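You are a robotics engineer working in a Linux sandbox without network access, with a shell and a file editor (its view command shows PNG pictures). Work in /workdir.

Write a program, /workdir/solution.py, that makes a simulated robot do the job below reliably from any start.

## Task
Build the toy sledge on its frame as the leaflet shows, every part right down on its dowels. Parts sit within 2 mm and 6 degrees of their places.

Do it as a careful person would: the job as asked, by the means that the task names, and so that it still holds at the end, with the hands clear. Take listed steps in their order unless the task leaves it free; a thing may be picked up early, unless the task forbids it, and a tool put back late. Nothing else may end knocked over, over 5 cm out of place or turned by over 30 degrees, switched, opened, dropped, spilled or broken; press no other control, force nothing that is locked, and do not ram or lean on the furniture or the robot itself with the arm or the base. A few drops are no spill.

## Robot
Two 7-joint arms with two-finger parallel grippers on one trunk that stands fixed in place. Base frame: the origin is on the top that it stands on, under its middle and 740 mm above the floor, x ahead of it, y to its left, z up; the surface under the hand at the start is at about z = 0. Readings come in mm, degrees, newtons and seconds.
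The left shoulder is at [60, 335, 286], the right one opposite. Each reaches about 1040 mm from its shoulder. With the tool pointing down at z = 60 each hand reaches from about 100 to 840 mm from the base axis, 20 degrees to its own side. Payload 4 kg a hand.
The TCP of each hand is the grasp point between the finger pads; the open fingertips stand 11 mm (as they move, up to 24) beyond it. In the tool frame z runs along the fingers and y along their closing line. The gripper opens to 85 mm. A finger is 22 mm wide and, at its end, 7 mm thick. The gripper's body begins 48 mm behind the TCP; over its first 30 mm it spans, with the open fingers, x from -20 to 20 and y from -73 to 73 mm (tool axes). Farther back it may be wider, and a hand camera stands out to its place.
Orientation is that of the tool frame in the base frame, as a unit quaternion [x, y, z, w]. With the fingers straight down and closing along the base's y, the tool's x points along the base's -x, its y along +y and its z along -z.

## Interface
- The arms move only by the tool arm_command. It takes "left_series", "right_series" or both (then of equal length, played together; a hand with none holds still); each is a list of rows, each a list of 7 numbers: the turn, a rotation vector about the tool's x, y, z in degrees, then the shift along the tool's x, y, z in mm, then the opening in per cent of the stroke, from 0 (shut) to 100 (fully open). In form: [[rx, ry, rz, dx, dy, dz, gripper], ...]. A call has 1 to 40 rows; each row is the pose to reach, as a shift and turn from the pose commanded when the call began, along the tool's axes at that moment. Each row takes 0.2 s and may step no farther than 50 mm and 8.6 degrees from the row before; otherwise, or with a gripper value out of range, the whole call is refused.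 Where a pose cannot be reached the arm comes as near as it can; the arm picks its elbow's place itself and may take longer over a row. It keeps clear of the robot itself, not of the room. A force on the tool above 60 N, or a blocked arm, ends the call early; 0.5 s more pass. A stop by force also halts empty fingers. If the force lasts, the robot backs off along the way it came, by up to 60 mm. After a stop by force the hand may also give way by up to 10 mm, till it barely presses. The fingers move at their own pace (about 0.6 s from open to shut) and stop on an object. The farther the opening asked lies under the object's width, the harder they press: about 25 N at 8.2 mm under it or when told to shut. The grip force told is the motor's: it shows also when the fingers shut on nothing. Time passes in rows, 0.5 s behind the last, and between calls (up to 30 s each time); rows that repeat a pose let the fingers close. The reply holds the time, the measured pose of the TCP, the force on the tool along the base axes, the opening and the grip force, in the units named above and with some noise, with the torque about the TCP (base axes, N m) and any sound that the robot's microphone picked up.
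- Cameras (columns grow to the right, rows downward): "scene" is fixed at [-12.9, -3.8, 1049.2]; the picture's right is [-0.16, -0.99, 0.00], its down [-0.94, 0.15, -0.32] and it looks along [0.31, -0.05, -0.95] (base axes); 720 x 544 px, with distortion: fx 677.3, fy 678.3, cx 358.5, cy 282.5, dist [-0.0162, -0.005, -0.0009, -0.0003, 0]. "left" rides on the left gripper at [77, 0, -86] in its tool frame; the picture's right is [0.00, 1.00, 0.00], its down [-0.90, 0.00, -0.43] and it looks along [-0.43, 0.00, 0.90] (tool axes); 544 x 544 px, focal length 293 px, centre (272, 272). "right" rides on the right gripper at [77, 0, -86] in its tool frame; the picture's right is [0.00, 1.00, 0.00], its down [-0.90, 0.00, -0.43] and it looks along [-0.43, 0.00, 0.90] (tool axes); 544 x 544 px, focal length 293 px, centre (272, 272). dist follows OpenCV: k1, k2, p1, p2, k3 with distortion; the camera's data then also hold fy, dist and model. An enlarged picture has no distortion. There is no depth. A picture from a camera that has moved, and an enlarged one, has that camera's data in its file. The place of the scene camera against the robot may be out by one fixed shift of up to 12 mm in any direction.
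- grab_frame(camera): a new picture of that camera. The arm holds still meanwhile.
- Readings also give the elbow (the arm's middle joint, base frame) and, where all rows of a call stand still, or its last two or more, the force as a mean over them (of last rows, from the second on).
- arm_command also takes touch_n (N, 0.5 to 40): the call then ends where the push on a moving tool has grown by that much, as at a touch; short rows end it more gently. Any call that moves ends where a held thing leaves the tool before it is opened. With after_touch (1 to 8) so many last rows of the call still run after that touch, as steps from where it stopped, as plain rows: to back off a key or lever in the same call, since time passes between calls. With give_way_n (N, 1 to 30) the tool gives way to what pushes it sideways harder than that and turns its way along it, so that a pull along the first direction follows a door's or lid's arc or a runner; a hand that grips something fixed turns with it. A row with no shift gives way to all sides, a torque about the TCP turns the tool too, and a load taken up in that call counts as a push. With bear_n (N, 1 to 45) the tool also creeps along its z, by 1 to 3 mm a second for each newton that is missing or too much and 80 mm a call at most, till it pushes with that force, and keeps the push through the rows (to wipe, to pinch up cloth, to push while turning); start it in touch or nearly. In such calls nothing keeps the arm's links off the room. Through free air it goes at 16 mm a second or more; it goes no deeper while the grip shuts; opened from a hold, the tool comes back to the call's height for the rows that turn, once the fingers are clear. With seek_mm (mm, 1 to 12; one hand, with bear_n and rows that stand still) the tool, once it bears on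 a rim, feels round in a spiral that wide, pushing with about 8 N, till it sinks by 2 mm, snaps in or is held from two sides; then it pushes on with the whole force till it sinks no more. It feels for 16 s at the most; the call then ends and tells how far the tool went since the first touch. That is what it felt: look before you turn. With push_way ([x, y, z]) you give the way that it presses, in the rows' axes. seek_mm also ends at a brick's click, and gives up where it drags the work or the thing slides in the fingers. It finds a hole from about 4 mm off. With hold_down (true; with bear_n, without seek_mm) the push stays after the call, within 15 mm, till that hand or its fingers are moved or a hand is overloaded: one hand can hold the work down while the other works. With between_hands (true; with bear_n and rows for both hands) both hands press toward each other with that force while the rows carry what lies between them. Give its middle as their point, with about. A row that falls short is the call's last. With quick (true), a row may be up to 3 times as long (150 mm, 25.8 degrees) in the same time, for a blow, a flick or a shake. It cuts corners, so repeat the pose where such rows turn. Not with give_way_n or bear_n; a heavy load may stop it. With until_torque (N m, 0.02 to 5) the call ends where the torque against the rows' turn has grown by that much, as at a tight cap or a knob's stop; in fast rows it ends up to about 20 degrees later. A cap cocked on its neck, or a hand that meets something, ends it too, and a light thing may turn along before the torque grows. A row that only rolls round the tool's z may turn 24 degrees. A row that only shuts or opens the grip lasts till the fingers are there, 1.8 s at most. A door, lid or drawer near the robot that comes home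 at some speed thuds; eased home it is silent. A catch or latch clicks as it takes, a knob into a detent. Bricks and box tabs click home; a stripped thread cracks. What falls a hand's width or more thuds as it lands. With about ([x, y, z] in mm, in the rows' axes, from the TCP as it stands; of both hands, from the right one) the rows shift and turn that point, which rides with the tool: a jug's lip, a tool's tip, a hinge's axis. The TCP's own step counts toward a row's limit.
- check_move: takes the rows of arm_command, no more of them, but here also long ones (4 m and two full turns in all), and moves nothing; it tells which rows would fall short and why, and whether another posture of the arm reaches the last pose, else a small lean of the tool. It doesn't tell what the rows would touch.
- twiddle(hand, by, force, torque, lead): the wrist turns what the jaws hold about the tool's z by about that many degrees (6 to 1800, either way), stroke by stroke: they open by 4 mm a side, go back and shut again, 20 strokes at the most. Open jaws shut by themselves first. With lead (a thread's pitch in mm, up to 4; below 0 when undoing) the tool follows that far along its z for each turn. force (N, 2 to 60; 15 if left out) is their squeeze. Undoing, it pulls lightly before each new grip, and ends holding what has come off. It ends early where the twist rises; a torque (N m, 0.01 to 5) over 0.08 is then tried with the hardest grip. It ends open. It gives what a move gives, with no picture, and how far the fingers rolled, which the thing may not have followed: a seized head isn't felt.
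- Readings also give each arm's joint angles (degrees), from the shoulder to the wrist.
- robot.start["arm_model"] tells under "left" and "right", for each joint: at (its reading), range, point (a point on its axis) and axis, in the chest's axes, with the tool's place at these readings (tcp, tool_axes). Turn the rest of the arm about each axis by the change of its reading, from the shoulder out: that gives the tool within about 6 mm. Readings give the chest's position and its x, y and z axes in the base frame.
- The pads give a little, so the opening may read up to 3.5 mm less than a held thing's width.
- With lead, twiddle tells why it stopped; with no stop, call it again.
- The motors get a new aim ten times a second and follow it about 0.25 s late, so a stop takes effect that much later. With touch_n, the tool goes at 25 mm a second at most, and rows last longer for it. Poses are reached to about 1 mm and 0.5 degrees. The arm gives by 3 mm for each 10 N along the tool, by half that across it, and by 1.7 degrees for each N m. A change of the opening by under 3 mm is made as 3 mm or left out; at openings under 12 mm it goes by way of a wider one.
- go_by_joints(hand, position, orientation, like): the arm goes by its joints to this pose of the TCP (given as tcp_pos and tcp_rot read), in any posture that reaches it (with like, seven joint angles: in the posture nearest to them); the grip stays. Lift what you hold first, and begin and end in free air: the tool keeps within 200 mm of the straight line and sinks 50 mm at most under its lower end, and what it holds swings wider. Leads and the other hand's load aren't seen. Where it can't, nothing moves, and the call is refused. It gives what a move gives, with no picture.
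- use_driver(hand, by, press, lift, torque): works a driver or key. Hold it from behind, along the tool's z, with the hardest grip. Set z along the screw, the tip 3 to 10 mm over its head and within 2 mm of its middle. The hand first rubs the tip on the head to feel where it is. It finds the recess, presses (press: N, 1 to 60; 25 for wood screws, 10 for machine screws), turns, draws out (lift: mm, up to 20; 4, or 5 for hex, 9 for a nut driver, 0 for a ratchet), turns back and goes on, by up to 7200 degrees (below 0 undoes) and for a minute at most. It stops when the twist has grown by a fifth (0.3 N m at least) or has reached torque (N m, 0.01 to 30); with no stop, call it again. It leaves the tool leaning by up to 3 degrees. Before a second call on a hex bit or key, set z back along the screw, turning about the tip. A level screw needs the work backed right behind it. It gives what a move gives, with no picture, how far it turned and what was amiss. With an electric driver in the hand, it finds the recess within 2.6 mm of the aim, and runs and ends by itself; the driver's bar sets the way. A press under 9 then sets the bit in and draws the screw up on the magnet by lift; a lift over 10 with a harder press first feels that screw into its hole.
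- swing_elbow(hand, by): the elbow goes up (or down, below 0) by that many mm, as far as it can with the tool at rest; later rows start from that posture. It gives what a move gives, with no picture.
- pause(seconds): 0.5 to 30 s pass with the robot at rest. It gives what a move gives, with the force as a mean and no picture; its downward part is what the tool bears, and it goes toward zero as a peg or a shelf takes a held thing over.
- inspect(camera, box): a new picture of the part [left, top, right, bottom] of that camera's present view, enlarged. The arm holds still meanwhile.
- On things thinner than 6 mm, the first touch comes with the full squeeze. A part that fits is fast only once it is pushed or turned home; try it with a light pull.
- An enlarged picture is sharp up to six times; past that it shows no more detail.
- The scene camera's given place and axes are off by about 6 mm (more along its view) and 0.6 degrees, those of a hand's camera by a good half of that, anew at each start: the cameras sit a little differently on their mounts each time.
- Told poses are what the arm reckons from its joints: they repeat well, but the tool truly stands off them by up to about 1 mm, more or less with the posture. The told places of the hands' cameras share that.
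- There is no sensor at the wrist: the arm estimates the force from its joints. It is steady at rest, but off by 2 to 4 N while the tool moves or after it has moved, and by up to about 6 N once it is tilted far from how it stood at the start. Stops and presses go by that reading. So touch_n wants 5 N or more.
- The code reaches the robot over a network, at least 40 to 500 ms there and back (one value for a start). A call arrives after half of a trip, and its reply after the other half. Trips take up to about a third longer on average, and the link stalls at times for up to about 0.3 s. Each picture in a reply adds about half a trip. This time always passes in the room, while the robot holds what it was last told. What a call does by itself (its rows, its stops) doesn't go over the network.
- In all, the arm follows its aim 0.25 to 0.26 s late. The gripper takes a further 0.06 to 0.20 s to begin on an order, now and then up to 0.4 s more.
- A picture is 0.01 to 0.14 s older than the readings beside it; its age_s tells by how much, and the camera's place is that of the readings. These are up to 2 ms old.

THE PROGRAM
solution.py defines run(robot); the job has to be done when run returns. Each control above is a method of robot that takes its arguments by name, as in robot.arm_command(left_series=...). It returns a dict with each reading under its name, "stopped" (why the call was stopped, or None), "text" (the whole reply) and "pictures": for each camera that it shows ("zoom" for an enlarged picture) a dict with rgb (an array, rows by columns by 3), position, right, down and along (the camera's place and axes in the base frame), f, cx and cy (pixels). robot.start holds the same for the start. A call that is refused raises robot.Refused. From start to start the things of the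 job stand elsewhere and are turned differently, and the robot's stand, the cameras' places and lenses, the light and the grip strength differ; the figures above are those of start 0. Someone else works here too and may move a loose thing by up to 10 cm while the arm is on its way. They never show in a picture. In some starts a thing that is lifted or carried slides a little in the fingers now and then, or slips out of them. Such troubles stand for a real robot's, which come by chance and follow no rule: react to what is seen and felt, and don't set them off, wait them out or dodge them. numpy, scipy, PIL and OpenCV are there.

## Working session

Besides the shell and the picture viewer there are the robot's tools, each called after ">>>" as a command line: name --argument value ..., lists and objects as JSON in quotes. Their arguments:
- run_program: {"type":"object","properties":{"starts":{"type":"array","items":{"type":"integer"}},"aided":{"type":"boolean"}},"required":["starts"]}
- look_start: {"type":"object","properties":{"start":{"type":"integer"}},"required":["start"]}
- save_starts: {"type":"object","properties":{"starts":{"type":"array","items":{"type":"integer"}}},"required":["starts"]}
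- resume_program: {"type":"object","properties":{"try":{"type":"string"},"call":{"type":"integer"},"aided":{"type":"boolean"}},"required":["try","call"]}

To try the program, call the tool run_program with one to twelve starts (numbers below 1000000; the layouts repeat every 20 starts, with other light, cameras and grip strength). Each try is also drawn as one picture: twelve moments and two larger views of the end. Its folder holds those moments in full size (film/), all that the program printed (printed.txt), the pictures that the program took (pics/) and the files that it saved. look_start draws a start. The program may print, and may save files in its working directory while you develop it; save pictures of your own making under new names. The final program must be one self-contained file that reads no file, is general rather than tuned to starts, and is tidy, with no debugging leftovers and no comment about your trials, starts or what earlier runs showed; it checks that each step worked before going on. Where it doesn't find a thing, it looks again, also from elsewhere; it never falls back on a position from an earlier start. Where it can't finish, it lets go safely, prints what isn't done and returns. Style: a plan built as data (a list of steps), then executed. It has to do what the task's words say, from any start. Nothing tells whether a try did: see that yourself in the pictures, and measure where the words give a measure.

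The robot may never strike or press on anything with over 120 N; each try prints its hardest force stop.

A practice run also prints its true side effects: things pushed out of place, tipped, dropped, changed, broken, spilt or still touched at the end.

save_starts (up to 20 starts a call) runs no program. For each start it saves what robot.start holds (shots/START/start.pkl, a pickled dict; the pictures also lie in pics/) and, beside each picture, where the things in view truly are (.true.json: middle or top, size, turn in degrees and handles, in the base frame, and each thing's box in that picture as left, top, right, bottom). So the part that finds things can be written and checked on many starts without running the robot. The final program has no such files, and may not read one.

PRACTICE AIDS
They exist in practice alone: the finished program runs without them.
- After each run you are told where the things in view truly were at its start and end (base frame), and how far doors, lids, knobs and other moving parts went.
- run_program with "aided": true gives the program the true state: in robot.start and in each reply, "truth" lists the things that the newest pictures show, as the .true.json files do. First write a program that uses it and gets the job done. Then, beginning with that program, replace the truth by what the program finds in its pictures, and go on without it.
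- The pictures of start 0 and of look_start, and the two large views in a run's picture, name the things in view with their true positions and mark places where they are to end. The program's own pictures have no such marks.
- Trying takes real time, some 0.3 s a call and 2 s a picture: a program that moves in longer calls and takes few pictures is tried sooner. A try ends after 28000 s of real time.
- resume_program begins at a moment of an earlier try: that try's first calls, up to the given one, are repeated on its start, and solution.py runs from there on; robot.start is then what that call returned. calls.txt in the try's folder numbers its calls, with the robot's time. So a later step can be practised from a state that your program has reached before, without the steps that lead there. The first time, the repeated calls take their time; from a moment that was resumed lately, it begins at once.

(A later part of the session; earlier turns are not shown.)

```bash
cd /workdir && cat src/h_arm.py
```

```text
# ----------------------------------------------------------------------------------------------
# Moving an arm, and looking through its camera
# ----------------------------------------------------------------------------------------------

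LEAST_MARGIN = 4.0  # from things, on a way through free air


class Setback(Exception):
    """Something did not go as planned; the step may be tried again."""


class Impasse(Setback):
    """A setback after everything was tried that could be, so that trying again holds little hope."""


def camera_of(picture):
    axes = np.c_[picture["right"], picture["down"], picture["along"]]
    return pose_of(picture["position"], Rotation.from_matrix(axes).as_matrix())


def between(start, end, stride=40.0, spin=7.8):
    """Evenly spaced poses on the straight way from start to end, the end included."""
    distance, angle = gap_between(start, end)
    count = max(1, int(np.ceil(max(distance / stride, angle / spin))))
    step = step_between(start, end)
    return [nudged(start, step * k / count) for k in range(1, count + 1)]


def drawn_back(tool, rise):
    """The tool's pose so much higher, and drawn back a little along the fingers."""
    way = Z - 0.6 * tool[:3, 2]
    return shifted(tool, way * rise / way[2])


def is_clear(poses, around, shapes, margin):
    """Whether the way through the poses is clear; toward its ends it may be as tight as they are."""
    poses = [poses[0]] + [pose for a, b in zip(poses, poses[1:]) for pose in between(a, b, margin + 6)]
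    gone = np.cumsum([0] + [np.dot(gap_between(a, b), (1, 2)) for a, b in zip(poses, poses[1:])])
    first, last = (0.7 * around.room(pose, shapes) - 0.5 for pose in (poses[0], poses[-1]))
    needs = np.minimum(first + 0.25 * np.maximum(0, gone - 50), last + 0.25 * np.maximum(0, gone[-1] - gone - 50))
    order = np.argsort(np.minimum(gone, gone[-1] - gone))
    return all(around.room(poses[k], shapes) >= min(needs[k], margin) for k in order)


def lifted(tool, rise, around, shapes):
    """The tool's pose so much higher, or as much as there is room for. A load that sits on dowels is free to leave them."""
    poses = [tool] + between(tool, shifted(tool, rise * Z), 3.0)
    rooms = np.hstack([around.rooms(poses, [shape]) for shape in shapes])
    blocked = ((rooms < np.minimum(rooms[0], 1.5) - 0.7) & (rooms[0] > -2)).any(axis=1)
    return poses[blocked.argmax() - 1]


def way_out(tool, around, shapes):
    """Poses a few mm apart that lead from the tool's to one from which it can simply be drawn back;
    None if it is hemmed in. Each step is the one that leaves the most room."""
    def rooms(poses):
        return np.hstack([around.rooms(poses, [shape]) for shape in shapes])

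    slopes = (0, 0.3, -0.3, 0.7, -0.7, 2, -2)
    steps = 5.0 * np.vstack([unit([(x, y, -1) for x in slopes for y in slopes]) @ tool[:3, :3].T, Z])
    path, least = [tool], np.minimum(rooms([tool])[0], 1.5) - 0.7
    while len(path) < 25:
        back = drawn_back(path[-1], 60)
        if around.room(back, shapes) > 12 and is_clear([path[-1], back], around, shapes, LEAST_MARGIN):
            return path
        spare = rooms([shifted(path[-1], step) for step in steps]) - least
        best = np.argmax(np.log(np.clip(spare, 1e-9, 20)).sum(axis=1) + steps @ (0.05 * Z - 0.15 * tool[:3, 2]))
        if spare[best].min() <= 0:
            return None
        path.append(shifted(path[-1], steps[best]))
    return None


class Arm:
    PICTURE = 544
    TOUCH = 8.0  # N
    WAVER, UNSETTLED = doubt(0.22, 0.5), doubt(0.3, 1.0)  # of the tool about its aim; of the aim after a stop
    TRANSIT_LEVELS = (90.0, 130.0, 185.0, 290.0)  # of the lowest point of the hand and its load
    TRANSIT_MARGINS = (18.0, 9.0, LEAST_MARGIN)
    OPEN_SPACE = np.array([330.0, 0.0, 0.0])  # between the robot and the leaflet
    DETOURS = np.random.default_rng(1).normal(size=(40, 7)) * np.outer(np.linspace(10, 40, 40), (1, 0.6, 0.3, 1, 1, 1, 1))

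    def __init__(self, robot, name, world):
        self.robot, self.name, self.world, self.other = robot, name, world, None
        self.kinematics = Kinematics(robot.start["arm_model"][name], np.array(robot.start["chest position"]))
        self.side = np.sign(self.kinematics.base[1])
        self.offset = np.zeros(3)  # from the camera's told places to the true ones
        self.bias = np.zeros(3)  # from the tool's told places to those that go with the camera's
        self.mount = None  # the told camera in the tool's axes
        self.correction = np.eye(4)  # the true camera in the told one's axes
        self.pairs = []  # told poses of the tool and the camera
        self.read(robot.start)
        self.aim = self.pose  # the commanded pose, as far as it is known
        self.aim_doubt = self.UNSETTLED
        self.asked = STROKE  # the commanded opening
        self.load = None  # the Way in which it holds a part
        self.calibrated = self.parked = False
        picture = robot.start["pictures"][name]
        self.lens = picture["f"], np.array([picture["cx"], picture["cy"]])
        self.note_camera(picture)

    def read(self, reply):
        self.told = pose_of(reply[self.name + "_tcp_pos"], Rotation.from_quat(reply[self.name + "_tcp_rot"]).as_matrix())
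        self.pose = shifted(self.told, self.bias + self.offset)
        self.joints = np.array(reply[self.name + "_joint angles"], float)
        self.opening = reply[self.name + "_gripper_width"]
        self.force = np.array(reply[self.name + "_ft_force"], float)

    def holds(self):
        return self.load is not None and -4.0 < self.opening - self.load.hold.width < 2.0

    @property
    def held(self):
        """The pose of the part in the fingers."""
        return self.pose @ self.load.grip

    # Looking

    def note_camera(self, picture):
        """Learns from a picture's data how the camera's told pose goes with the tool's."""
        self.pairs.append((self.told, camera_of(picture)))
        rows = np.vstack([np.c_[np.eye(3), tool[:3, :3]] for tool, _ in self.pairs] + [0.25 * np.eye(3, 6)])
        gaps = np.concatenate([camera[:3, 3] - tool[:3, 3] for tool, camera in self.pairs] + [np.zeros(3)])
        bias, position = np.split(np.linalg.lstsq(rows, gaps, rcond=None)[0], 2)
        rotation = Rotation.from_matrix([tool[:3, :3].T @ camera[:3, :3] for tool, camera in self.pairs]).mean()
        self.aim, self.bias, self.mount = shifted(self.aim, bias - self.bias), bias, pose_of(position, rotation.as_matrix())
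        self.pose = shifted(camera_of(picture), self.offset) @ inverse(self.mount)

    def calibrate(self, correction, offset):
        self.correction, self.offset, self.calibrated = correction, offset, True
        self.pose, self.aim = shifted(self.pose, offset), shifted(self.aim, offset)

    def view_of(self, picture, opening=None):
        told = shifted(camera_of(picture), self.offset)
        hand = hand_shape(round(self.opening if opening is None else opening))
        return View(picture, told @ self.correction, hand.at(told @ inverse(self.mount))[:-1])

    def look(self, points=None, margin=12.0):
        """A picture, enlarged to show the points and so many mm round them."""
        if points is None:
            picture = self.robot.grab_frame(camera=self.name)["pictures"][self.name]
        else:
            focal, middle = self.lens
            local = carry(inverse(self.pose @ self.mount @ self.correction), points)
            depth = np.maximum(local[:, 2:], 30)
            pixels = np.clip(local[:, :2] / depth * focal + middle, 0, self.PICTURE)
            half = np.clip(np.ptp(pixels, axis=0).max() / 2 + margin * focal / np.median(depth), 48, self.PICTURE / 2)
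            centre = np.clip((pixels.min(0) + pixels.max(0)) / 2, half, self.PICTURE - half)
            frame = [int(value) for value in np.r_[centre - half, centre + half]]
            picture = self.robot.inspect(camera=self.name, box=frame)["pictures"]["zoom"]
        self.note_camera(picture)
        return self.view_of(picture)

    def viewpoint(self, target, distance, axes, offset=10.0):
        """The tool pose with these axes that sees the target so many degrees clear of the middle
        of the picture, on the side away from the fingers."""
        mount = self.mount
        ray = axes @ mount[:3, :3] @ turn(X, offset) @ Z
        return pose_of(np.asarray(target) - distance * ray - axes @ mount[:3, 3], axes)

    def viewpoints(self, target, distance, slant, without=(), unlike=()):
        """Tool poses that see the target at about this slant, the handiest first. Those come last
        that would see it from the same side as one of some earlier views."""
        poses = [self.viewpoint(target, distance, pointing_down(yaw, 15 - slant + more)) for yaw in range(0, 360, 30) for more in (0, 18)]
        costs = self.kinematics.effort(self.joints, self.postures(poses)) + np.tile([0, 0.8], 12)
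        around, shapes, blockers = self.surroundings(), self.shapes(), self.world.blockers(without)
        for k in np.flatnonzero(np.isfinite(costs)):
            eye = (poses[k] @ self.mount)[:3, 3]
            costs[k] += sum(max(0, min(2 * slant, 65) - angle_between(eye - target, view.eye - target)) / 6 for view in unlike)
            costs[k] += 9 * is_hidden(target, eye, blockers) if around.room(poses[k], shapes) > 10 else np.inf
        return [poses[k] for k in np.argsort(costs)[:np.isfinite(costs).sum()]]

    # Room

    def capsules(self):
        """The arm and its hand as (start, end, radius)."""
        (tool,), (points,), _ = self.kinematics.forward(self.joints)
        chain = [self.kinematics.base, points[1], points[3], points[5]]
        hand = (carry(tool, (20, 0, -140)), carry(tool, (10, 0, -40)), 90.0)
        return [(a, b, LINK_RADIUS) for a, b in zip(chain, chain[1:])] + [(points[5], hand[0], LINK_RADIUS), hand]

    def surroundings(self, without=()):
        base = self.kinematics.base
        column = [(base, base + (0, 0, 200), 44.0), (base + (0, 0, 260), base + (0, 0, 300), 60.0)]
        held = [self.load.part] if self.load else []
        return Surroundings(self.world, column + self.other.capsules(), [*without, *held])

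    def shapes(self, opening=None):
        """The hand and its load in the tool's axes."""
        load = [joined([(self.load.part.kind.shape, self.load.grip)])] if self.load else []
        return [hand_shape(round(self.opening if opening is None else opening))] + load

    def leeway(self, joints):
        """How far each posture is from the joints' ends, a straight wrist, a low elbow and the room; 1 is ample."""
        joints = np.atleast_2d(joints)
        points = self.kinematics.forward(joints)[1]
        links = [points[:, 3] + along * (points[:, end] - points[:, 3]) for end, along in ((5, 0), (5, 0.5), (5, 1), (1, 0.4))]
        capsules = self.other.capsules()
        clear = np.min([self.world.from_fixtures(link, capsules) for link in links], axis=0) - LINK_RADIUS
        return np.min([clear / 12, self.kinematics.leeway(joints), joints[:, 5] / 14, (points[:, 3, 2] - 380) / 20], axis=0)

    def postures(self, targets):
        """A good posture for each target, or NaN where there is none."""
        targets = np.array(targets).reshape(-1, 4, 4)
        found = np.full((len(targets), 7), np.nan)
        for swivel in (0.0, 25.0, -25.0):
            left = np.flatnonzero(np.isnan(found[:, 0]))
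            if len(left):
                joints, reached = self.kinematics.solve(targets[left], swivel)
                good = reached & (self.leeway(joints) > 1)
                found[left[good]] = joints[good]
        return found

    def rehearse(self, poses, joints):
        """The posture in which rows through the poses would end, or None if they would not do."""
        track = [np.atleast_2d(joints)]
        for pose in poses:
            joints, reached = self.kinematics.follow(pose[None], track[-1])
            if not reached[0]:
                return None
            track.append(joints)
        leeways = self.leeway(np.vstack(track))
        return track[-1][0] if leeways.min() > min(0.4, leeways[0] - 0.1) and leeways[-1] >= min(0.4, leeways[0]) else None

    # Moving

    def command(self, poses, opening=None, **options):
        """Runs rows through the poses; returns why they were stopped, if they were."""
        self.parked = False
        self.asked = self.asked if opening is None else float(np.clip(opening, 0, STROKE))
        poses = list(poses)
        while poses:
            rows = []
            for pose in poses[:40]:
                local = inverse(self.aim) @ pose
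                spin = Rotation.from_matrix(local[:3, :3]).as_rotvec(degrees=True)
                if rows and (np.linalg.norm(spin) > 175 or np.linalg.norm(spin - rows[-1][:3]) > 8.55):
                    break
                rows.append([*spin.tolist(), *local[:3, 3].tolist(), self.asked / STROKE * 100])
            reply = self.robot.arm_command(**{self.name + "_series": rows}, **options)
            self.read(reply)
            if reply["stopped"]:
                ends = [self.aim] + poses[:len(rows)]
                self.take_aim_from_pose()
                if options:
                    track = [pose for a, b in zip(ends, ends[1:]) for pose in between(a, b, 0.25, 0.25)]
                    self.aim = min(track, key=lambda pose: np.linalg.norm(pose - self.pose))
                return reply["stopped"]
            lever = np.eye(6)
            lever[3:, :3] = np.cross(np.eye(3), poses[len(rows) - 1][:3, 3] - self.aim[:3, 3]).T
            self.aim_doubt = lever @ self.aim_doubt @ lever.T + 0.02 * self.WAVER
            self.aim, poses = poses[len(rows) - 1], poses[len(rows):]
        return None

    def take_aim_from_pose(self):
        self.aim, self.aim_doubt = self.pose, self.UNSETTLED

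    def glide(self, poses, opening=None):
        """Runs rows through free air. Where the tool then is tells what pose was truly commanded,
        which a Kalman filter keeps track of."""
        target = poses[-1]
        stopped = self.command(poses, opening)
        if not stopped and gap_between(target, self.pose)[0] > 3.0:
            stopped = self.command([target] * 2)
        if not stopped and 3.0 < gap_between(target, self.pose)[0] < 15 and np.linalg.norm(self.force) < 8:
            self.take_aim_from_pose()
            stopped = self.command(between(self.aim, target))
        if stopped or np.greater(gap_between(target, self.pose), (4.0, 3.0)).any():
            self.take_aim_from_pose()
            raise Setback(f"the {self.name} arm did not get where it was sent ({stopped or 'it fell short'})")
        gain = self.aim_doubt @ np.linalg.inv(self.aim_doubt + self.WAVER)
        self.aim = nudged(self.aim, gain @ step_between(self.aim, self.pose))
        self.aim_doubt = self.aim_doubt - gain @ self.aim_doubt

    def move(self, target, opening=None, stride=30.0):
        """A short straight move."""
        self.glide(between(self.aim, target, stride), opening)

    def feel_to(self, target, stride=2.0):
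        """Goes straight toward the target till it meets something; returns how far short it ends.
        The force reading wavers on the move, so a touch counts only if it comes twice in one place."""
        for count in range(4):
            before = self.pose
            stopped = self.command(between(self.aim, target, stride), touch_n=self.TOUCH)
            left = gap_between(target, self.pose)[0]
            if not stopped or left < 2.5 or count and gap_between(before, self.pose)[0] < 1.5 or self.load and not self.holds():
                break
        return left

    def grip(self, opening):
        self.command([self.aim], opening)

    def by_joints(self, target, joints):
        self.parked = False
        try:
            reply = self.robot.go_by_joints(hand=self.name, position=(target[:3, 3] - self.bias - self.offset).tolist(), like=joints.tolist(),
                                            orientation=Rotation.from_matrix(target[:3, :3]).as_quat().tolist())
        except self.robot.Refused as refusal:
            raise Setback(f"the {self.name} arm could not change its posture") from refusal
        self.read(reply)
        self.take_aim_from_pose()
        if reply["stopped"]:
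            raise Setback(f"the {self.name} arm was stopped on its way ({reply['stopped']})")

    def way_between(self, first, last):
        """The tool's poses, a row apart, as the joints go evenly from one (pose, posture) to the other."""
        shares = np.linspace(0, 1, 61)
        dense = self.kinematics.forward(first[1] + shares[:, None] * (last[1] - first[1]))[0]
        misses = step_between(dense[0], first[0]), step_between(dense[-1], last[0])
        dense = [nudged(pose, (1 - share) * misses[0] + share * misses[1]) for pose, share in zip(dense, shares)]
        effort = np.cumsum([0] + [max(np.divide(gap_between(a, b), (44, 7.6))) for a, b in zip(dense, dense[1:])])
        marks = np.interp(np.linspace(0, effort[-1], int(effort[-1]) + 2)[1:], effort, np.arange(len(dense)))
        lower = np.minimum(marks.astype(int), len(dense) - 2)
        return [nudged(dense[k], (mark - k) * step_between(dense[k], dense[k + 1])) for k, mark in zip(lower, marks)]

    def stops_above(self, pose, around, shapes, posture_at):
        """For each transit level, a (pose, posture) over the given pose: drawn back along the fingers if there is room for that."""
        def tightness(place):
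            return np.maximum(0, 20 - around.rooms(between(pose, place), shapes).min(axis=1)).mean() // 2

        lowest = min(carry(pose, shape.corners)[:, 2].min() for shape in shapes)
        inward = unit((self.OPEN_SPACE - pose[:3, 3]) * (1, 1, 0))
        for rise in np.unique(np.maximum(0, np.array(self.TRANSIT_LEVELS) - lowest)):
            for place in sorted([drawn_back(pose, rise), shifted(pose, rise * Z), shifted(pose, rise * (Z + 0.5 * inward))], key=tightness):
                posture = posture_at(place)
                if posture is not None and not np.isnan(posture[0]):
                    yield place, posture
                    break

    def routes(self, target, around, shapes):
        """Lists of (pose, posture) that lead from above the hand to above the target, the plain ones first."""
        starts = self.stops_above(self.aim, around, shapes, lambda place: self.rehearse(between(self.aim, place), self.joints))
        ends = self.stops_above(target, around, shapes, lambda place: self.postures([place])[0])
        pairs = sorted(itertools.product(starts, ends), key=lambda pair: pair[0][0][2, 3] + pair[1][0][2, 3])
        yield from pairs
        for detour, (first, last) in zip(self.DETOURS, itertools.cycle(pairs[len(pairs) // 2:])):
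            posture = (first[1] + last[1]) / 2 + detour
            if self.leeway(posture)[0] > 1:
                yield first, (self.kinematics.forward(posture)[0][0], posture), last

    def travel(self, target, opening=None, then=()):
        """Goes to the target clear of everything, in a posture that allows the poses to follow."""
        shapes = self.shapes(max(self.opening, opening or 0))
        around = self.surroundings()
        onward = [pose for a, b in zip([target, *then], then) for pose in between(a, b)]
        direct = between(self.aim, target)
        if (gap_between(self.aim, target)[0] < 130 and self.rehearse(direct + onward, self.joints) is not None
                and is_clear([self.aim] + direct, around, shapes, self.TRANSIT_MARGINS[0])):
            return self.glide(direct, opening)
        leaving, arriving = (way_out(pose, around, shapes) or [pose] for pose in (self.aim, target))
        if len(leaving) > 1:
            self.glide(leaving[1:])
        onward = arriving[-2::-1] + onward
        self.cross(arriving[-1], onward, opening, around, shapes)
        if len(arriving) > 1:
            self.glide(arriving[-2::-1])

    def cross(self, target, onward, opening, around, shapes):
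        """Goes up, over everything and down to the target."""
        routes = list(self.routes(target, around, shapes))
        for margin in self.TRANSIT_MARGINS:
            for stops in routes:
                up, down = between(self.aim, stops[0][0], 30), between(stops[-1][0], target, 30)
                rows = up + [pose for leg in zip(stops, stops[1:]) for pose in self.way_between(*leg)] + down
                if not is_clear([self.aim] + rows, around, shapes, margin):
                    continue
                posture = self.rehearse(rows + onward, self.joints)
                if posture is not None and abs(posture[2]) < 65:
                    return self.glide(rows, opening)
                if self.rehearse(down + onward, stops[-1][1]) is not None:
                    self.glide(up, opening)
                    for stop in stops[1:]:
                        self.by_joints(*stop)
                    return self.glide(down)
        raise Setback(f"the {self.name} arm found no clear way")

    def raised(self, rise):
        """The aim so much higher, or as much as there is room for."""
        return lifted(self.aim, rise, self.surroundings(), self.shapes())

    def visit(self, targets, opening=None):
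        """Travels to the first of the targets that it can; returns whether there was one."""
        around, shapes = self.surroundings(), self.shapes(opening)
        for target, joints in zip(targets, self.postures(targets)):
            if not np.isnan(joints[0]) and around.room(target, shapes) > 10:
                with contextlib.suppress(Setback):
                    self.travel(target, opening)
                    return True
        return False

    def resting_place(self):
        """A place on the arm's own side, as far out as the walls allow."""
        places = self.kinematics.base + np.array([(300, y * self.side, 270) for y in range(110, -200, -30)])
        return places[np.argmax(self.world.from_fixtures(places, []) > 150)]

    def park(self):
        """Takes the hand out of the other one's way."""
        if not self.parked:
            yaws = heading(-self.pose[:3, 0]), 180, 90 * self.side
            if not self.visit([pose_of(self.resting_place() + (x, 0, 0), pointing_down(yaw)) for x in (0, -40) for yaw in yaws]):
                raise Setback(f"the {self.name} arm found no place to wait")
            self.parked = True

    @contextlib.contextmanager
    def imagined_parked(self):
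        joints = self.joints
        if not self.parked:
            self.joints = self.kinematics.solve([pose_of(self.resting_place(), pointing_down(180))])[0][0]
        try:
            yield
        finally:
            self.joints = joints
```

```bash
cd /workdir && cat src/i_grasp.py src/k_job.py
```

```text
# ----------------------------------------------------------------------------------------------
# Choosing how to take a part and where to bring it
# ----------------------------------------------------------------------------------------------

PITCHES = (0, 15, 30, 40, 50, 60, 68, 75, -15, -30, -40)
ASIDES = np.array([0, 2.5, -2.5, 4.5, -4.5, 6.5, -6.5, 8, -8])  # how far from the pads' middle a part may be held
APPROACH = 50.0  # the hand waits so far back from a part before it takes it
HOVER = 6.0  # a part waits so far above the tips of its dowels
LIFT = 12.0  # a part goes so far straight up from the ground


@dataclass(eq=False)
class Way:
    """How an arm takes a part and where it lets go of it."""
    arm: Arm
    part: Part
    hold: Hold
    grip: np.ndarray  # the part in the tool's axes
    grasp: np.ndarray  # the tool as it takes the part
    cost: float
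    opening: float = STROKE  # as it comes
    goal: np.ndarray = None  # the part as it is let go
    release: float = STROKE  # the opening then
    final: bool = True  # whether the goal is its place on the sledge

    @property
    def ready(self):
        return self.grasp @ pose_of((0, 0, -APPROACH))

    @property
    def lift(self):
        """How far the part goes straight up once it is taken; on the sledge, clear of any dowel."""
        return LIFT + 14 * (self.part.corners[:, 2].min() > BEAM_TOP - 5)


def closing_lines(part, hold):
    """(direction, cost, turn) of the lines along which the fingers could close on the part as it
    lies. Where a line is askew, the part makes that turn as the pads come down on it."""
    if hold.anyhow or hold.axis is None and part.pose[2, 2] > 0.98:
        return [(turn(Z, yaw) @ X, 0.0, np.eye(3)) for yaw in range(0, 360, 15)]
    square = unit(np.cross(part.pose[:3, 2] + 1e-6 * X, Z)) if hold.axis is None else part.pose[:3, :3] @ hold.axis
    if abs(square[2]) > 0.78:
        return []
    lines = [unit(square * (1, 1, share)) for share in ((1, 0.5, 0) if abs(square[2]) > 0.08 else (1,))]
    if hold.rolls:
        lines = [turn(Z, yaw) @ square + rise * Z for yaw in (0, 15, -15, 30, -30) for rise in (0, 0.17, -0.17)]
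    return [(sign * unit(line), angle_between(square, line) / 4, swing(square, line)) for line in lines for sign in (1, -1)]


def grasps(arm, part, hold, around):
    """The ways to hold the part that leave room for the fingers, nothing else checked."""
    choices, tools = [], []
    for (line, extra, settling), pitch in itertools.product(closing_lines(part, hold), PITCHES):
        down = unit(line[2] * line - Z)
        axes = np.c_[np.cross(line, down), line, down] @ turn(Y, pitch)
        for point, depth in itertools.product(hold.points, hold.depths):
            held = carry(part.pose, point)
            cost = (hold.cost + extra + abs(pitch - hold.pitch) / 15 + (hold.depths[0] - depth) / 2 + 2 * (depth < 0)
                    + np.linalg.norm(np.subtract(point, part.kind.holds[0].points[0])) / 6)
            choices.append((turn_about(held, settling) @ part.pose, cost))
            tools.append(pose_of(held - (finger_reach(hold.width) - depth) * axes[:, 2], axes))
    tools = np.reshape(tools, (-1, 1, 4, 4)) @ np.array([pose_of(aside * X) for aside in ASIDES])
    narrow, wide = (hand_shape(round(hold.width + margin)).solids[:6] for margin in (4.5, 12))
    rooms = np.zeros(tools.shape[:2])
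    for column in range(len(ASIDES)):
        rows = np.flatnonzero(rooms.max(axis=1) < 3)
        rows = rows[around.from_ground(tools[rows, column], np.vstack([solid.points for solid in narrow])) > 1.7]
        if len(rows):
            rooms[rows, column] = np.maximum(*(around.from_things(tools[rows, column], fingers, 3.0) for fingers in (narrow, wide)))
    best = np.argmax(rooms - np.abs(ASIDES) / 9, axis=1)
    return [Way(arm, part, hold, inverse(row[k]) @ settled, row[k], cost + abs(ASIDES[k]) / 9 + 2 * (abs(ASIDES[k]) > 7))
            for (settled, cost), row, room, k in zip(choices, tools, rooms, best) if room[k] > 1.0]


def opening_for(around, poses, width, margins, least):
    """The widest opening that has room at the poses, else the one with the most, and what its
    tightness costs; None if even that has less than the least."""
    most, best = least, None
    for margin in margins:
        things, ground = around.rooms(poses, [hand_shape(round(width + margin))]).min(axis=0)
        if things > most and ground > 0.8:
            most, best = things, (width + margin, (margins[0] - margin) / 6 + max(0, 7 - things) / 3)
        if most > 3:
            break
    return best


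def can_withdraw(arm, around, tool, shapes):
    """Whether the hand can be brought from a pose into the open."""
    path = way_out(tool, around, shapes)
    return path is not None and np.isfinite(arm.postures([tool, path[-1], drawn_back(path[-1], 60)])).all()


def takings(arm, part, holds):
    """The ways in which the arm can take the part, with their postures, the cheapest first."""
    around = arm.surroundings()
    ways = [way for hold in holds for way in grasps(arm, part, hold, around)]
    if not ways:
        return
    postures = arm.postures([way.grasp for way in ways])
    costs = np.array([way.cost + 8 * arm.world.failures_near(way.grasp) for way in ways]) + arm.kinematics.effort(arm.joints, postures)
    for k in np.argsort(costs)[:np.isfinite(costs).sum()]:
        way = ways[k]
        poses = [way.grasp @ pose_of((0, 0, -back)) for back in np.linspace(0, APPROACH, 5)]
        room = opening_for(around, poses, way.hold.width, (18, 12, 7, 4.5), 1.0)
        if room:
            yield replace(way, opening=room[0], cost=costs[k] + room[1]), postures[k]


def can_take(way):
    """Whether the hand gets to where it waits, and away again with the part."""
    arm, around = way.arm, way.arm.surroundings([way.part])
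    loaded = [hand_shape(round(way.hold.width)), joined([(way.part.kind.shape, way.grip)])]
    return (can_withdraw(arm, arm.surroundings(), way.ready, [hand_shape(round(way.opening))])
            and can_withdraw(arm, around, lifted(way.grasp, way.lift, around, loaded), loaded))


def deliver(way, posture, goals, rise, final):
    """The way completed with the best of the (pose, cost) goals that the arm can serve, or None."""
    arm, around = way.arm, way.arm.surroundings([way.part])
    tools = np.array([goal for goal, _ in goals]) @ inverse(way.grip)
    leans = np.degrees(np.arccos(np.clip(-tools[:, 2, 2], -1, 1)))
    sound = (leans < 105) & (around.from_ground(tools, hand_shape(round(way.hold.width + 7)).corners) > 0.8)
    postures = np.full((len(tools), 7), np.nan)
    postures[sound] = arm.postures(tools[sound])
    camera_below = np.maximum(0, -tools[:, 2, 0])
    costs = np.array([cost for _, cost in goals]) + arm.kinematics.effort(posture, postures) + np.maximum(0, leans - 30) / 15 + 4 * camera_below
    best = None
    for k in np.argsort(costs)[:np.isfinite(costs).sum()]:
        if best and way.cost + costs[k] > best.cost:
            break
        above = shifted(tools[k], rise * Z)
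        room = opening_for(around, [tools[k], above], way.hold.width, (12, 7), 0.6)
        if room:
            blind = is_hidden(carry(goals[k][0], way.part.kind.shape.centre), (tools[k] @ arm.mount)[:3, 3], arm.world.blockers([way.part]))
            cost = way.cost + costs[k] + room[1] + 5 * blind
            shapes, back = [hand_shape(round(room[0]))], tools[k] @ pose_of((0, 0, -APPROACH))
            if (not best or cost < best.cost) and all(can_withdraw(arm, around, pose, shapes) for pose in (above, back)):
                best = replace(way, cost=cost, goal=goals[k][0], release=room[0], final=final)
    return best


def best_way(arm, part, holds, goals, rise, final):
    best, served = None, 0
    for way, posture in itertools.islice(takings(arm, part, holds), 150 if goals else 0):
        if served == 5 or best and way.cost > best.cost:
            break
        way = deliver(way, posture, goals, rise, final)
        if way and best and way.cost > best.cost:
            served += 1
        elif way and can_take(way):
            best, served = way, served + 1
    return best


def sledge_goals(world, kind, place):
    """The poses in which a part of the kind fills the place."""
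    turns = kind.likenesses or yawed(np.eye(3), 0, 360, 15)
    return [(world.frame @ place @ pose_of(rotation=rotation), 0.0) for rotation in turns]


def staging_goals(arm, part, rightings, drops=(0,)):
    """Poses on free spots of the board, or so many mm over them, with the part turned upright by these shares."""
    world, kind = arm.world, part.kind
    spots = carry(world.board, grid((-380, 381), (-140, 141), 20))
    others = cKDTree(np.vstack([carry(pose, shape.cloud) for shape, pose in world.things([part])])[:, :2])
    free = np.minimum(others.query(spots[:, :2])[0], 25 - world.past_board(spots))
    costs = np.maximum(0, 60 + kind.shape.radius - free) / 15 + np.linalg.norm(spots[:, :2] - (380, 200 * arm.side), axis=1) / 80
    now = part.pose[:3, :3]
    upright = max((now @ likeness for likeness in kind.likenesses or [np.eye(3)]), key=lambda rotation: rotation[2, 2])
    righting = Rotation.from_matrix(swing(upright[:, 2], Z)).as_rotvec()
    goals = []
    for _ in range(3):
        k = costs.argmin()
        for share, drop in itertools.product(rightings, drops):
            for rotation in yawed(Rotation.from_rotvec(share * righting).as_matrix() @ now, 0, 360, 30):
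                middle = spots[k] + Z * (resting_height(kind.shape, rotation) + drop)
                goal = pose_of(middle - rotation @ kind.shape.centre, rotation)
                footprint = carry(goal, kind.shape.samples(30))
                # A part that stays lying is best taken next with its top toward the arm's far side.
                awkward = 0.0 if share else 2 - 2 * rotation[:, 2] @ unit((middle - arm.kinematics.base) * (1, 1, 0))
                if others.query(footprint[:, :2])[0].min() > 18 and world.past_board(footprint).max() < -5:
                    goals.append((goal, costs[k] + 14 * (1 - share) + awkward + 3 * drop))
        costs[np.linalg.norm(spots - spots[k], axis=1) < 70] = np.inf
    return goals


def choose_way(arms, parts, place, rise):
    """The cheapest way that brings one of the parts to the place, or nearer to that; else None."""
    options = []
    for purpose, far, extra in (("fit", False, 0), ("turn", False, 7), ("fit", True, 3), ("turn", True, 10), ("free", False, 0), ("free", True, 0)):
        if any(way.cost < 11 or purpose == "free" for way in options):
            break
        for part in parts:
            arm, kind = sorted(arms, key=lambda arm: -arm.side * part.pose[1, 3])[far], part.kind
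            with arm.other.imagined_parked():
                if purpose == "fit":
                    way = best_way(arm, part, [hold for hold in kind.holds if hold.fits], sledge_goals(arm.world, kind, place), rise, True)
                else:
                    goals = staging_goals(arm, part, kind.rightings) if purpose == "turn" else staging_goals(arm, part, (1, 0), (0, 4, 8))
                    way = best_way(arm, part, kind.holds, goals, LIFT, False)
            if way:
                options.append(replace(way, cost=way.cost + extra))
    return min(options, key=lambda way: way.cost, default=None)


# ----------------------------------------------------------------------------------------------
# Building
# ----------------------------------------------------------------------------------------------

@dataclass(eq=False)
class Fitting:
    """A part's place on the sledge, in the frame's axes, and how deep the dowels enter it there."""
    kind: Kind
    position: tuple
    depth: float
    yaw: float = 0.0

    @property
    def place(self):
        return pose_of(self.position, turn(Z, self.yaw))

    @property
    def rise(self):
        return self.depth + HOVER


class Builder:
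    PUSH = 14.0  # N
    ATTEMPTS = 16
    FUMBLES = ((0, 0), (0, 0), (0.9, 0.5), (-0.9, 0.5), (0, -1))  # how far off its aim each try to fit a part is
    PROUD = 1.2  # a part that stands higher than this is not right down

    def __init__(self, robot, kit):
        self.world = World()
        self.arms = {name: Arm(robot, name, self.world) for name in ("right", "left")}
        self.arms["right"].other, self.arms["left"].other = self.arms["left"], self.arms["right"]
        self.lookout = Lookout(robot, self.world, list(self.arms.values()), kit)
        self.grasp = None  # the one last chosen

    def carry_out(self, step):
        """Does a step of the plan, again if need be; returns whether it was done."""
        attempts = 0
        while attempts < self.ATTEMPTS:
            try:
                if attempts:
                    self.recover()
                step.action(self, *step.arguments)
                return True
            except Exception as setback:
                print(f"{step.title}: {setback}")
                attempts += 5 if isinstance(setback, Impasse) else 1
                self.lookout.stale |= attempts % 5 == 0
        return False

    # The steps

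    def find_frame(self):
        self.lookout.locate_frame()

    def calibrate(self, name):
        self.lookout.calibrate(self.arms[name])

    def find_parts(self):
        self.lookout.map_table()

    def fit(self, fitting):
        """Builds one part in, by way of the board if it has to be turned first."""
        for _ in range(4):
            if self.filling(fitting):
                return self.check(fitting)
            self.lookout.survey(kinds=[fitting.kind])
            way = self.approach(fitting)
            self.take(way)
            if way.final:
                self.build_in(way, fitting)
            else:
                self.set_down(way)
        raise Setback("it is not upright yet")

    def withdraw(self):
        for arm in self.arms.values():
            arm.park()

    # Setbacks

    def recover(self):
        """Gets the hands empty and into the open again, and marks the last grasp as one to avoid."""
        if self.grasp is not None:
            self.world.failures.append(self.grasp)
            self.grasp = None
        for arm in self.arms.values():
            way, hint = arm.load, arm.load and arm.held[:3, 3]
            if way and not arm.holds():
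                self.lookout.lose(way.part, hint)
                arm.load = None
            if arm.pose[2, 3] < 190:
                arm.feel_to(arm.raised(30), 5)
            if arm.load:
                self.put_aside(way)
            elif way and way.final and np.linalg.norm((way.goal[:3, 3] - hint)[:2]) < 12:
                self.lookout.confirm(Part(way.part.kind, way.goal))
        if self.lookout.astray:
            self.lookout.refind_frame()

    def put_aside(self, way):
        """Sets the part down on the board, upright or else as it lay."""
        arm = way.arm
        way.part.pose = way.grasp @ way.grip
        way = deliver(way, arm.joints, staging_goals(arm, way.part, (1, 0), (0, 4, 8, 14)), LIFT, False)
        if way is None:
            raise Impasse("there is no room to set it down")
        arm.load = way
        self.set_down(way)

    def give_up(self):
        """Lets go of what is held, on whatever is under it if there is no better place, and withdraws."""
        self.lookout.astray = False
            self.recover()
        for arm in self.arms.values():
                if arm.load:
                    arm.feel_to(shifted(arm.aim, -arm.pose[2, 3] * Z), 5)
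                    self.release(arm.load)
                arm.park()

    # Taking

    def choose(self, parts, fitting):
        """The way to take one of the parts. If there seems to be none, it looks at them more closely."""
        arms = list(self.arms.values())
        way = choose_way(arms, parts, fitting.place, fitting.rise)
        if way is None:
            way = choose_way(arms, [part for part in parts if self.lookout.confirm(part)], fitting.place, fitting.rise)
        if way is None:
            raise Impasse("no hand can take it as it lies")
        self.grasp = way.grasp
        return way

    def approach(self, fitting):
        """Brings a hand over a part of the right kind and measures that; returns the way to take it."""
        parts = [part for part in self.world.loose if part.kind is fitting.kind]
        if fitting.kind.ball and not all([self.lookout.confirm(part) for part in parts]):
            raise Setback("one of them is no longer where it was")
        way = self.choose([part for part in parts if self.world.is_at_sledge(part)] or parts, fitting)
        for count in range(4):
            arm, part, expected = way.arm, way.part, way.part.middle
            arm.other.park()
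            views = []
            if arm.visit([way.ready @ pose_of((0, y, -back)) for back in (45, 20) for y in (55, -55)], way.opening):
                views.append(arm.look(part.corners, 22))
            arm.travel(way.ready, way.opening, [way.grasp])
            views.append(arm.look(part.corners, 22))
            if not self.lookout.pinpoint(part, views):
                self.lookout.lose(part, expected)
                raise Setback("it is no longer where it was")
            way = self.choose([part], fitting)
            in_place = count > 1 or way.arm is arm and np.less(gap_between(arm.pose, way.ready), (35, 50)).all()
            if in_place and np.linalg.norm(part.middle - expected) < 15:
                return way
        raise Setback("it does not look the same twice")

    def take(self, way):
        arm, part = way.arm, way.part
        arm.other.park()
        arm.travel(way.grasp @ pose_of((0, 0, 15 - APPROACH)), way.opening, [way.grasp])
        if arm.feel_to(way.grasp, 5) > 3:
            self.lookout.stale = True
            arm.move(way.ready)
            raise Setback("the fingers met something on their way down")
        arm.grip(0)
        way.grip = shifted(way.grip, (inverse(arm.pose) @ way.grasp)[:3, 3] * (1, 0, 1))
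        arm.load = way
        if not arm.holds():
            arm.load = None
            self.lookout.lose(part, part.middle)
            arm.grip(max(way.opening, arm.opening + 8))
            arm.move(way.ready)
            raise Setback("the fingers did not close on it")
        arm.move(arm.raised(way.lift), stride=8)

    def regauge(self, way, view):
        """Measures how the part now sits in the fingers, unless the sledge hides it."""
        arm, part = way.arm, way.part
        pivot = carry(arm.pose, (0, 0, finger_reach(arm.opening) - 4)) - arm.held[:3, 3]
        blockers = self.world.blockers([part])
        firm, slid = (measure(part.kind.shape, arm.held, [view], part.kind.doubt(degrees, mm, arm.pose[:3, :3], pivot), blockers)
                      for degrees, mm in (((0.6, 1.5, 0.6), (1.0, 0.5, 0.6)), ((1.5, 8, 1.5), (4, 0.7, 3))))
        fit = Fit(arm.held, 1.0) if firm.seen < 25 else slid if slid.merit > 1.15 * firm.merit else firm
        if fit.quality < 0.3 or not arm.holds():
            raise Setback("it is not to be seen in the fingers")
        part.pose, way.grip = fit.pose, inverse(arm.pose) @ fit.pose

    # Putting down

    def release(self, way):
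        arm = way.arm
        arm.grip(way.release)
        arm.load = None
        arm.move(arm.aim @ pose_of((0, 0, -APPROACH)), stride=12)

    def set_down(self, way):
        arm, part = way.arm, way.part
        tool = way.goal @ inverse(way.grip)
        arm.travel(shifted(tool, (LIFT + 8) * Z), then=[tool])
        with contextlib.suppress(Setback):
            self.regauge(way, arm.look(carry(arm.held, part.kind.shape.corners)))
        tool = part.kind.nearest_likeness(way.goal, arm.held) @ inverse(way.grip)
        arm.move(shifted(tool, 8 * Z))
        arm.feel_to(shifted(tool, -2 * Z), 1.5)
        part.pose = arm.held
        self.release(way)

    def filling(self, fitting):
        """The part that is built in at the fitting's place, if any."""
        return next((part for part in self.world.built if gap_between(part.place, fitting.place)[0] < 1), None)

    def sight(self, way, fitting):
        """Measures the part in the fingers and the sledge; returns the tool's pose with the part right down."""
        arm, part, world = way.arm, way.part, self.world
        view = arm.look(np.vstack([carry(arm.held, part.kind.shape.corners), carry(world.frame, FRAME.corners)]), 8)
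        self.regauge(way, view)
        self.lookout.regauge_frame(view, part)
        return part.kind.nearest_likeness(world.frame @ fitting.place, part.pose) @ inverse(way.grip)

    def line_up(self, way, fitting):
        """Brings the part over its dowels; returns the tool's pose with the part right down."""
        arm = way.arm
        for _ in range(4):
            seat = self.sight(way, fitting)
            hover = shifted(seat, fitting.rise * Z)
            if np.less(gap_between(arm.pose, hover), (3, 1.5)).all():
                break
            arm.move(hover, stride=8)
        if arm.surroundings().room(seat, [hand_shape(round(arm.opening))]) < 0:
            raise Setback("it has slid too far in the fingers")
        return seat

    def lower(self, way, fitting, seat):
        """Lowers the part to the tips of its dowels, then onto them; returns whether they entered it."""
        arm = way.arm
        for height in (4, 2.5):
            arm.move(shifted(seat, (fitting.depth + height) * Z))
        arm.feel_to(shifted(seat, -2 * Z))
        return arm.pose[2, 3] - seat[2, 3] < fitting.depth - 3

    def press(self, arm):
        """Pushes down till nothing gives any more, then takes the push off."""
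        give = self.PUSH * (0.15 + 0.15 * arm.pose[2, 2] ** 2)
        for _ in range(6):
            level = arm.pose[2, 3]
            arm.command(between(arm.aim, shifted(arm.aim, (level - give - arm.aim[2, 3]) * Z), 2))
            if level - arm.pose[2, 3] < give / 2:
                break
        arm.command([shifted(arm.aim, (arm.pose[2, 3] + 0.2 - arm.aim[2, 3]) * Z)])

    def build_in(self, way, fitting):
        arm, part, world = way.arm, way.part, self.world
        seat = way.goal @ inverse(way.grip)
        arm.travel(shifted(seat, (fitting.rise + 12) * Z), then=[seat])
        for fumble in self.FUMBLES:
            seat = self.line_up(way, fitting)
            if self.lower(way, fitting, shifted(seat, (*fumble, 0))):
                self.press(arm)
                seat = self.sight(way, fitting)
                if np.less(gap_between(arm.pose, seat), (4, 2.5)).all():
                    part.pose = seat @ way.grip
                    part.place = inverse(world.frame) @ part.pose
                    return self.release(way)
            arm.move(shifted(arm.aim, (seat[2, 3] + fitting.rise - arm.aim[2, 3]) * Z), stride=5)
        raise Setback("it does not go onto its dowels")

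    def check(self, fitting):
        """Makes sure that the part is right down, and presses it again if it is not."""
        part = self.filling(fitting)
        for presses_left in (2, 1, 0):
            pose = self.lookout.review(part)
            if pose is None:
                self.lookout.lose(part, part.middle)
                raise Setback("it is not on its dowels")
            holes = part.kind.shape.hole_centres
            if (carry(pose, holes) - carry(part.pose, holes))[:, 2].max() < self.PROUD:
                return
            if presses_left:
                self.press_again(carry(pose, part.kind.shape.corners))
        part.pose, part.place = pose, None
        raise Setback("it does not go right down")

    def press_again(self, corners):
        """Presses with shut fingers on the top of what has these corners."""
        top = np.r_[(corners.min(0) + corners.max(0))[:2] / 2, corners[:, 2].max()]
        arm = self.lookout.arms_for(top)[0]
        tools = [pose_of(top + (finger_reach(0) + 14) * Z, pointing_down(yaw)) for yaw in range(0, 360, 30)]
        if arm.visit(sorted(tools, key=lambda tool: gap_between(arm.pose, tool)[1]), 0):
            arm.feel_to(shifted(arm.aim, -18 * Z))
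            self.press(arm)
            arm.move(shifted(arm.aim, 40 * Z), stride=12)


# ----------------------------------------------------------------------------------------------
# The plan, in the leaflet's order
# ----------------------------------------------------------------------------------------------

Step = namedtuple("Step", "title action arguments", defaults=[()])

RAIL_LEVEL = BAR + POST_BODY + BAR / 2
SIDES = {"left": DOWEL_Y, "right": -DOWEL_Y}
ENDS = {"rear": -DOWEL_X, "front": DOWEL_X}
FITTINGS = {
    "middle slat": Fitting(WHITE_SLAT, (0, 0, BAR / 2), 9),
    **{f"{side} slat": Fitting(RED_SLAT, (0, y, BAR / 2), 20) for side, y in SIDES.items()},
    **{f"{end} {side} post": Fitting(POST, (x, y, BAR), 11) for end, x in ENDS.items() for side, y in SIDES.items()},
    **{f"{side} rail": Fitting(RAIL, (0, y, RAIL_LEVEL), 18) for side, y in SIDES.items()},
    "back rest": Fitting(BACK_REST, (ENDS["rear"], 0, RAIL_LEVEL + BAR), 9, yaw=90),
    **{f"{side} knob": Fitting(KNOB, (ENDS["front"], y, RAIL_LEVEL + BAR / 2 + KNOB_FLAT), 9) for side, y in SIDES.items()},
}
PLAN = [
    Step("find the frame", Builder.find_frame),
    Step("calibrate the left camera", Builder.calibrate, ("left",)),
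    Step("calibrate the right camera", Builder.calibrate, ("right",)),
    Step("find the parts", Builder.find_parts),
    *(Step(f"fit the {name}", Builder.fit, (fitting,)) for name, fitting in FITTINGS.items()),
    Step("take the hands clear", Builder.withdraw),
]


def run(robot):
    builder = Builder(robot, Counter(fitting.kind for fitting in FITTINGS.values()))
    for number, step in enumerate(PLAN):
        if not builder.carry_out(step):
            builder.give_up()
            print("Not done: " + "; ".join(step.title for step in PLAN[number:]))
            return
    print("The sledge is built.")
```

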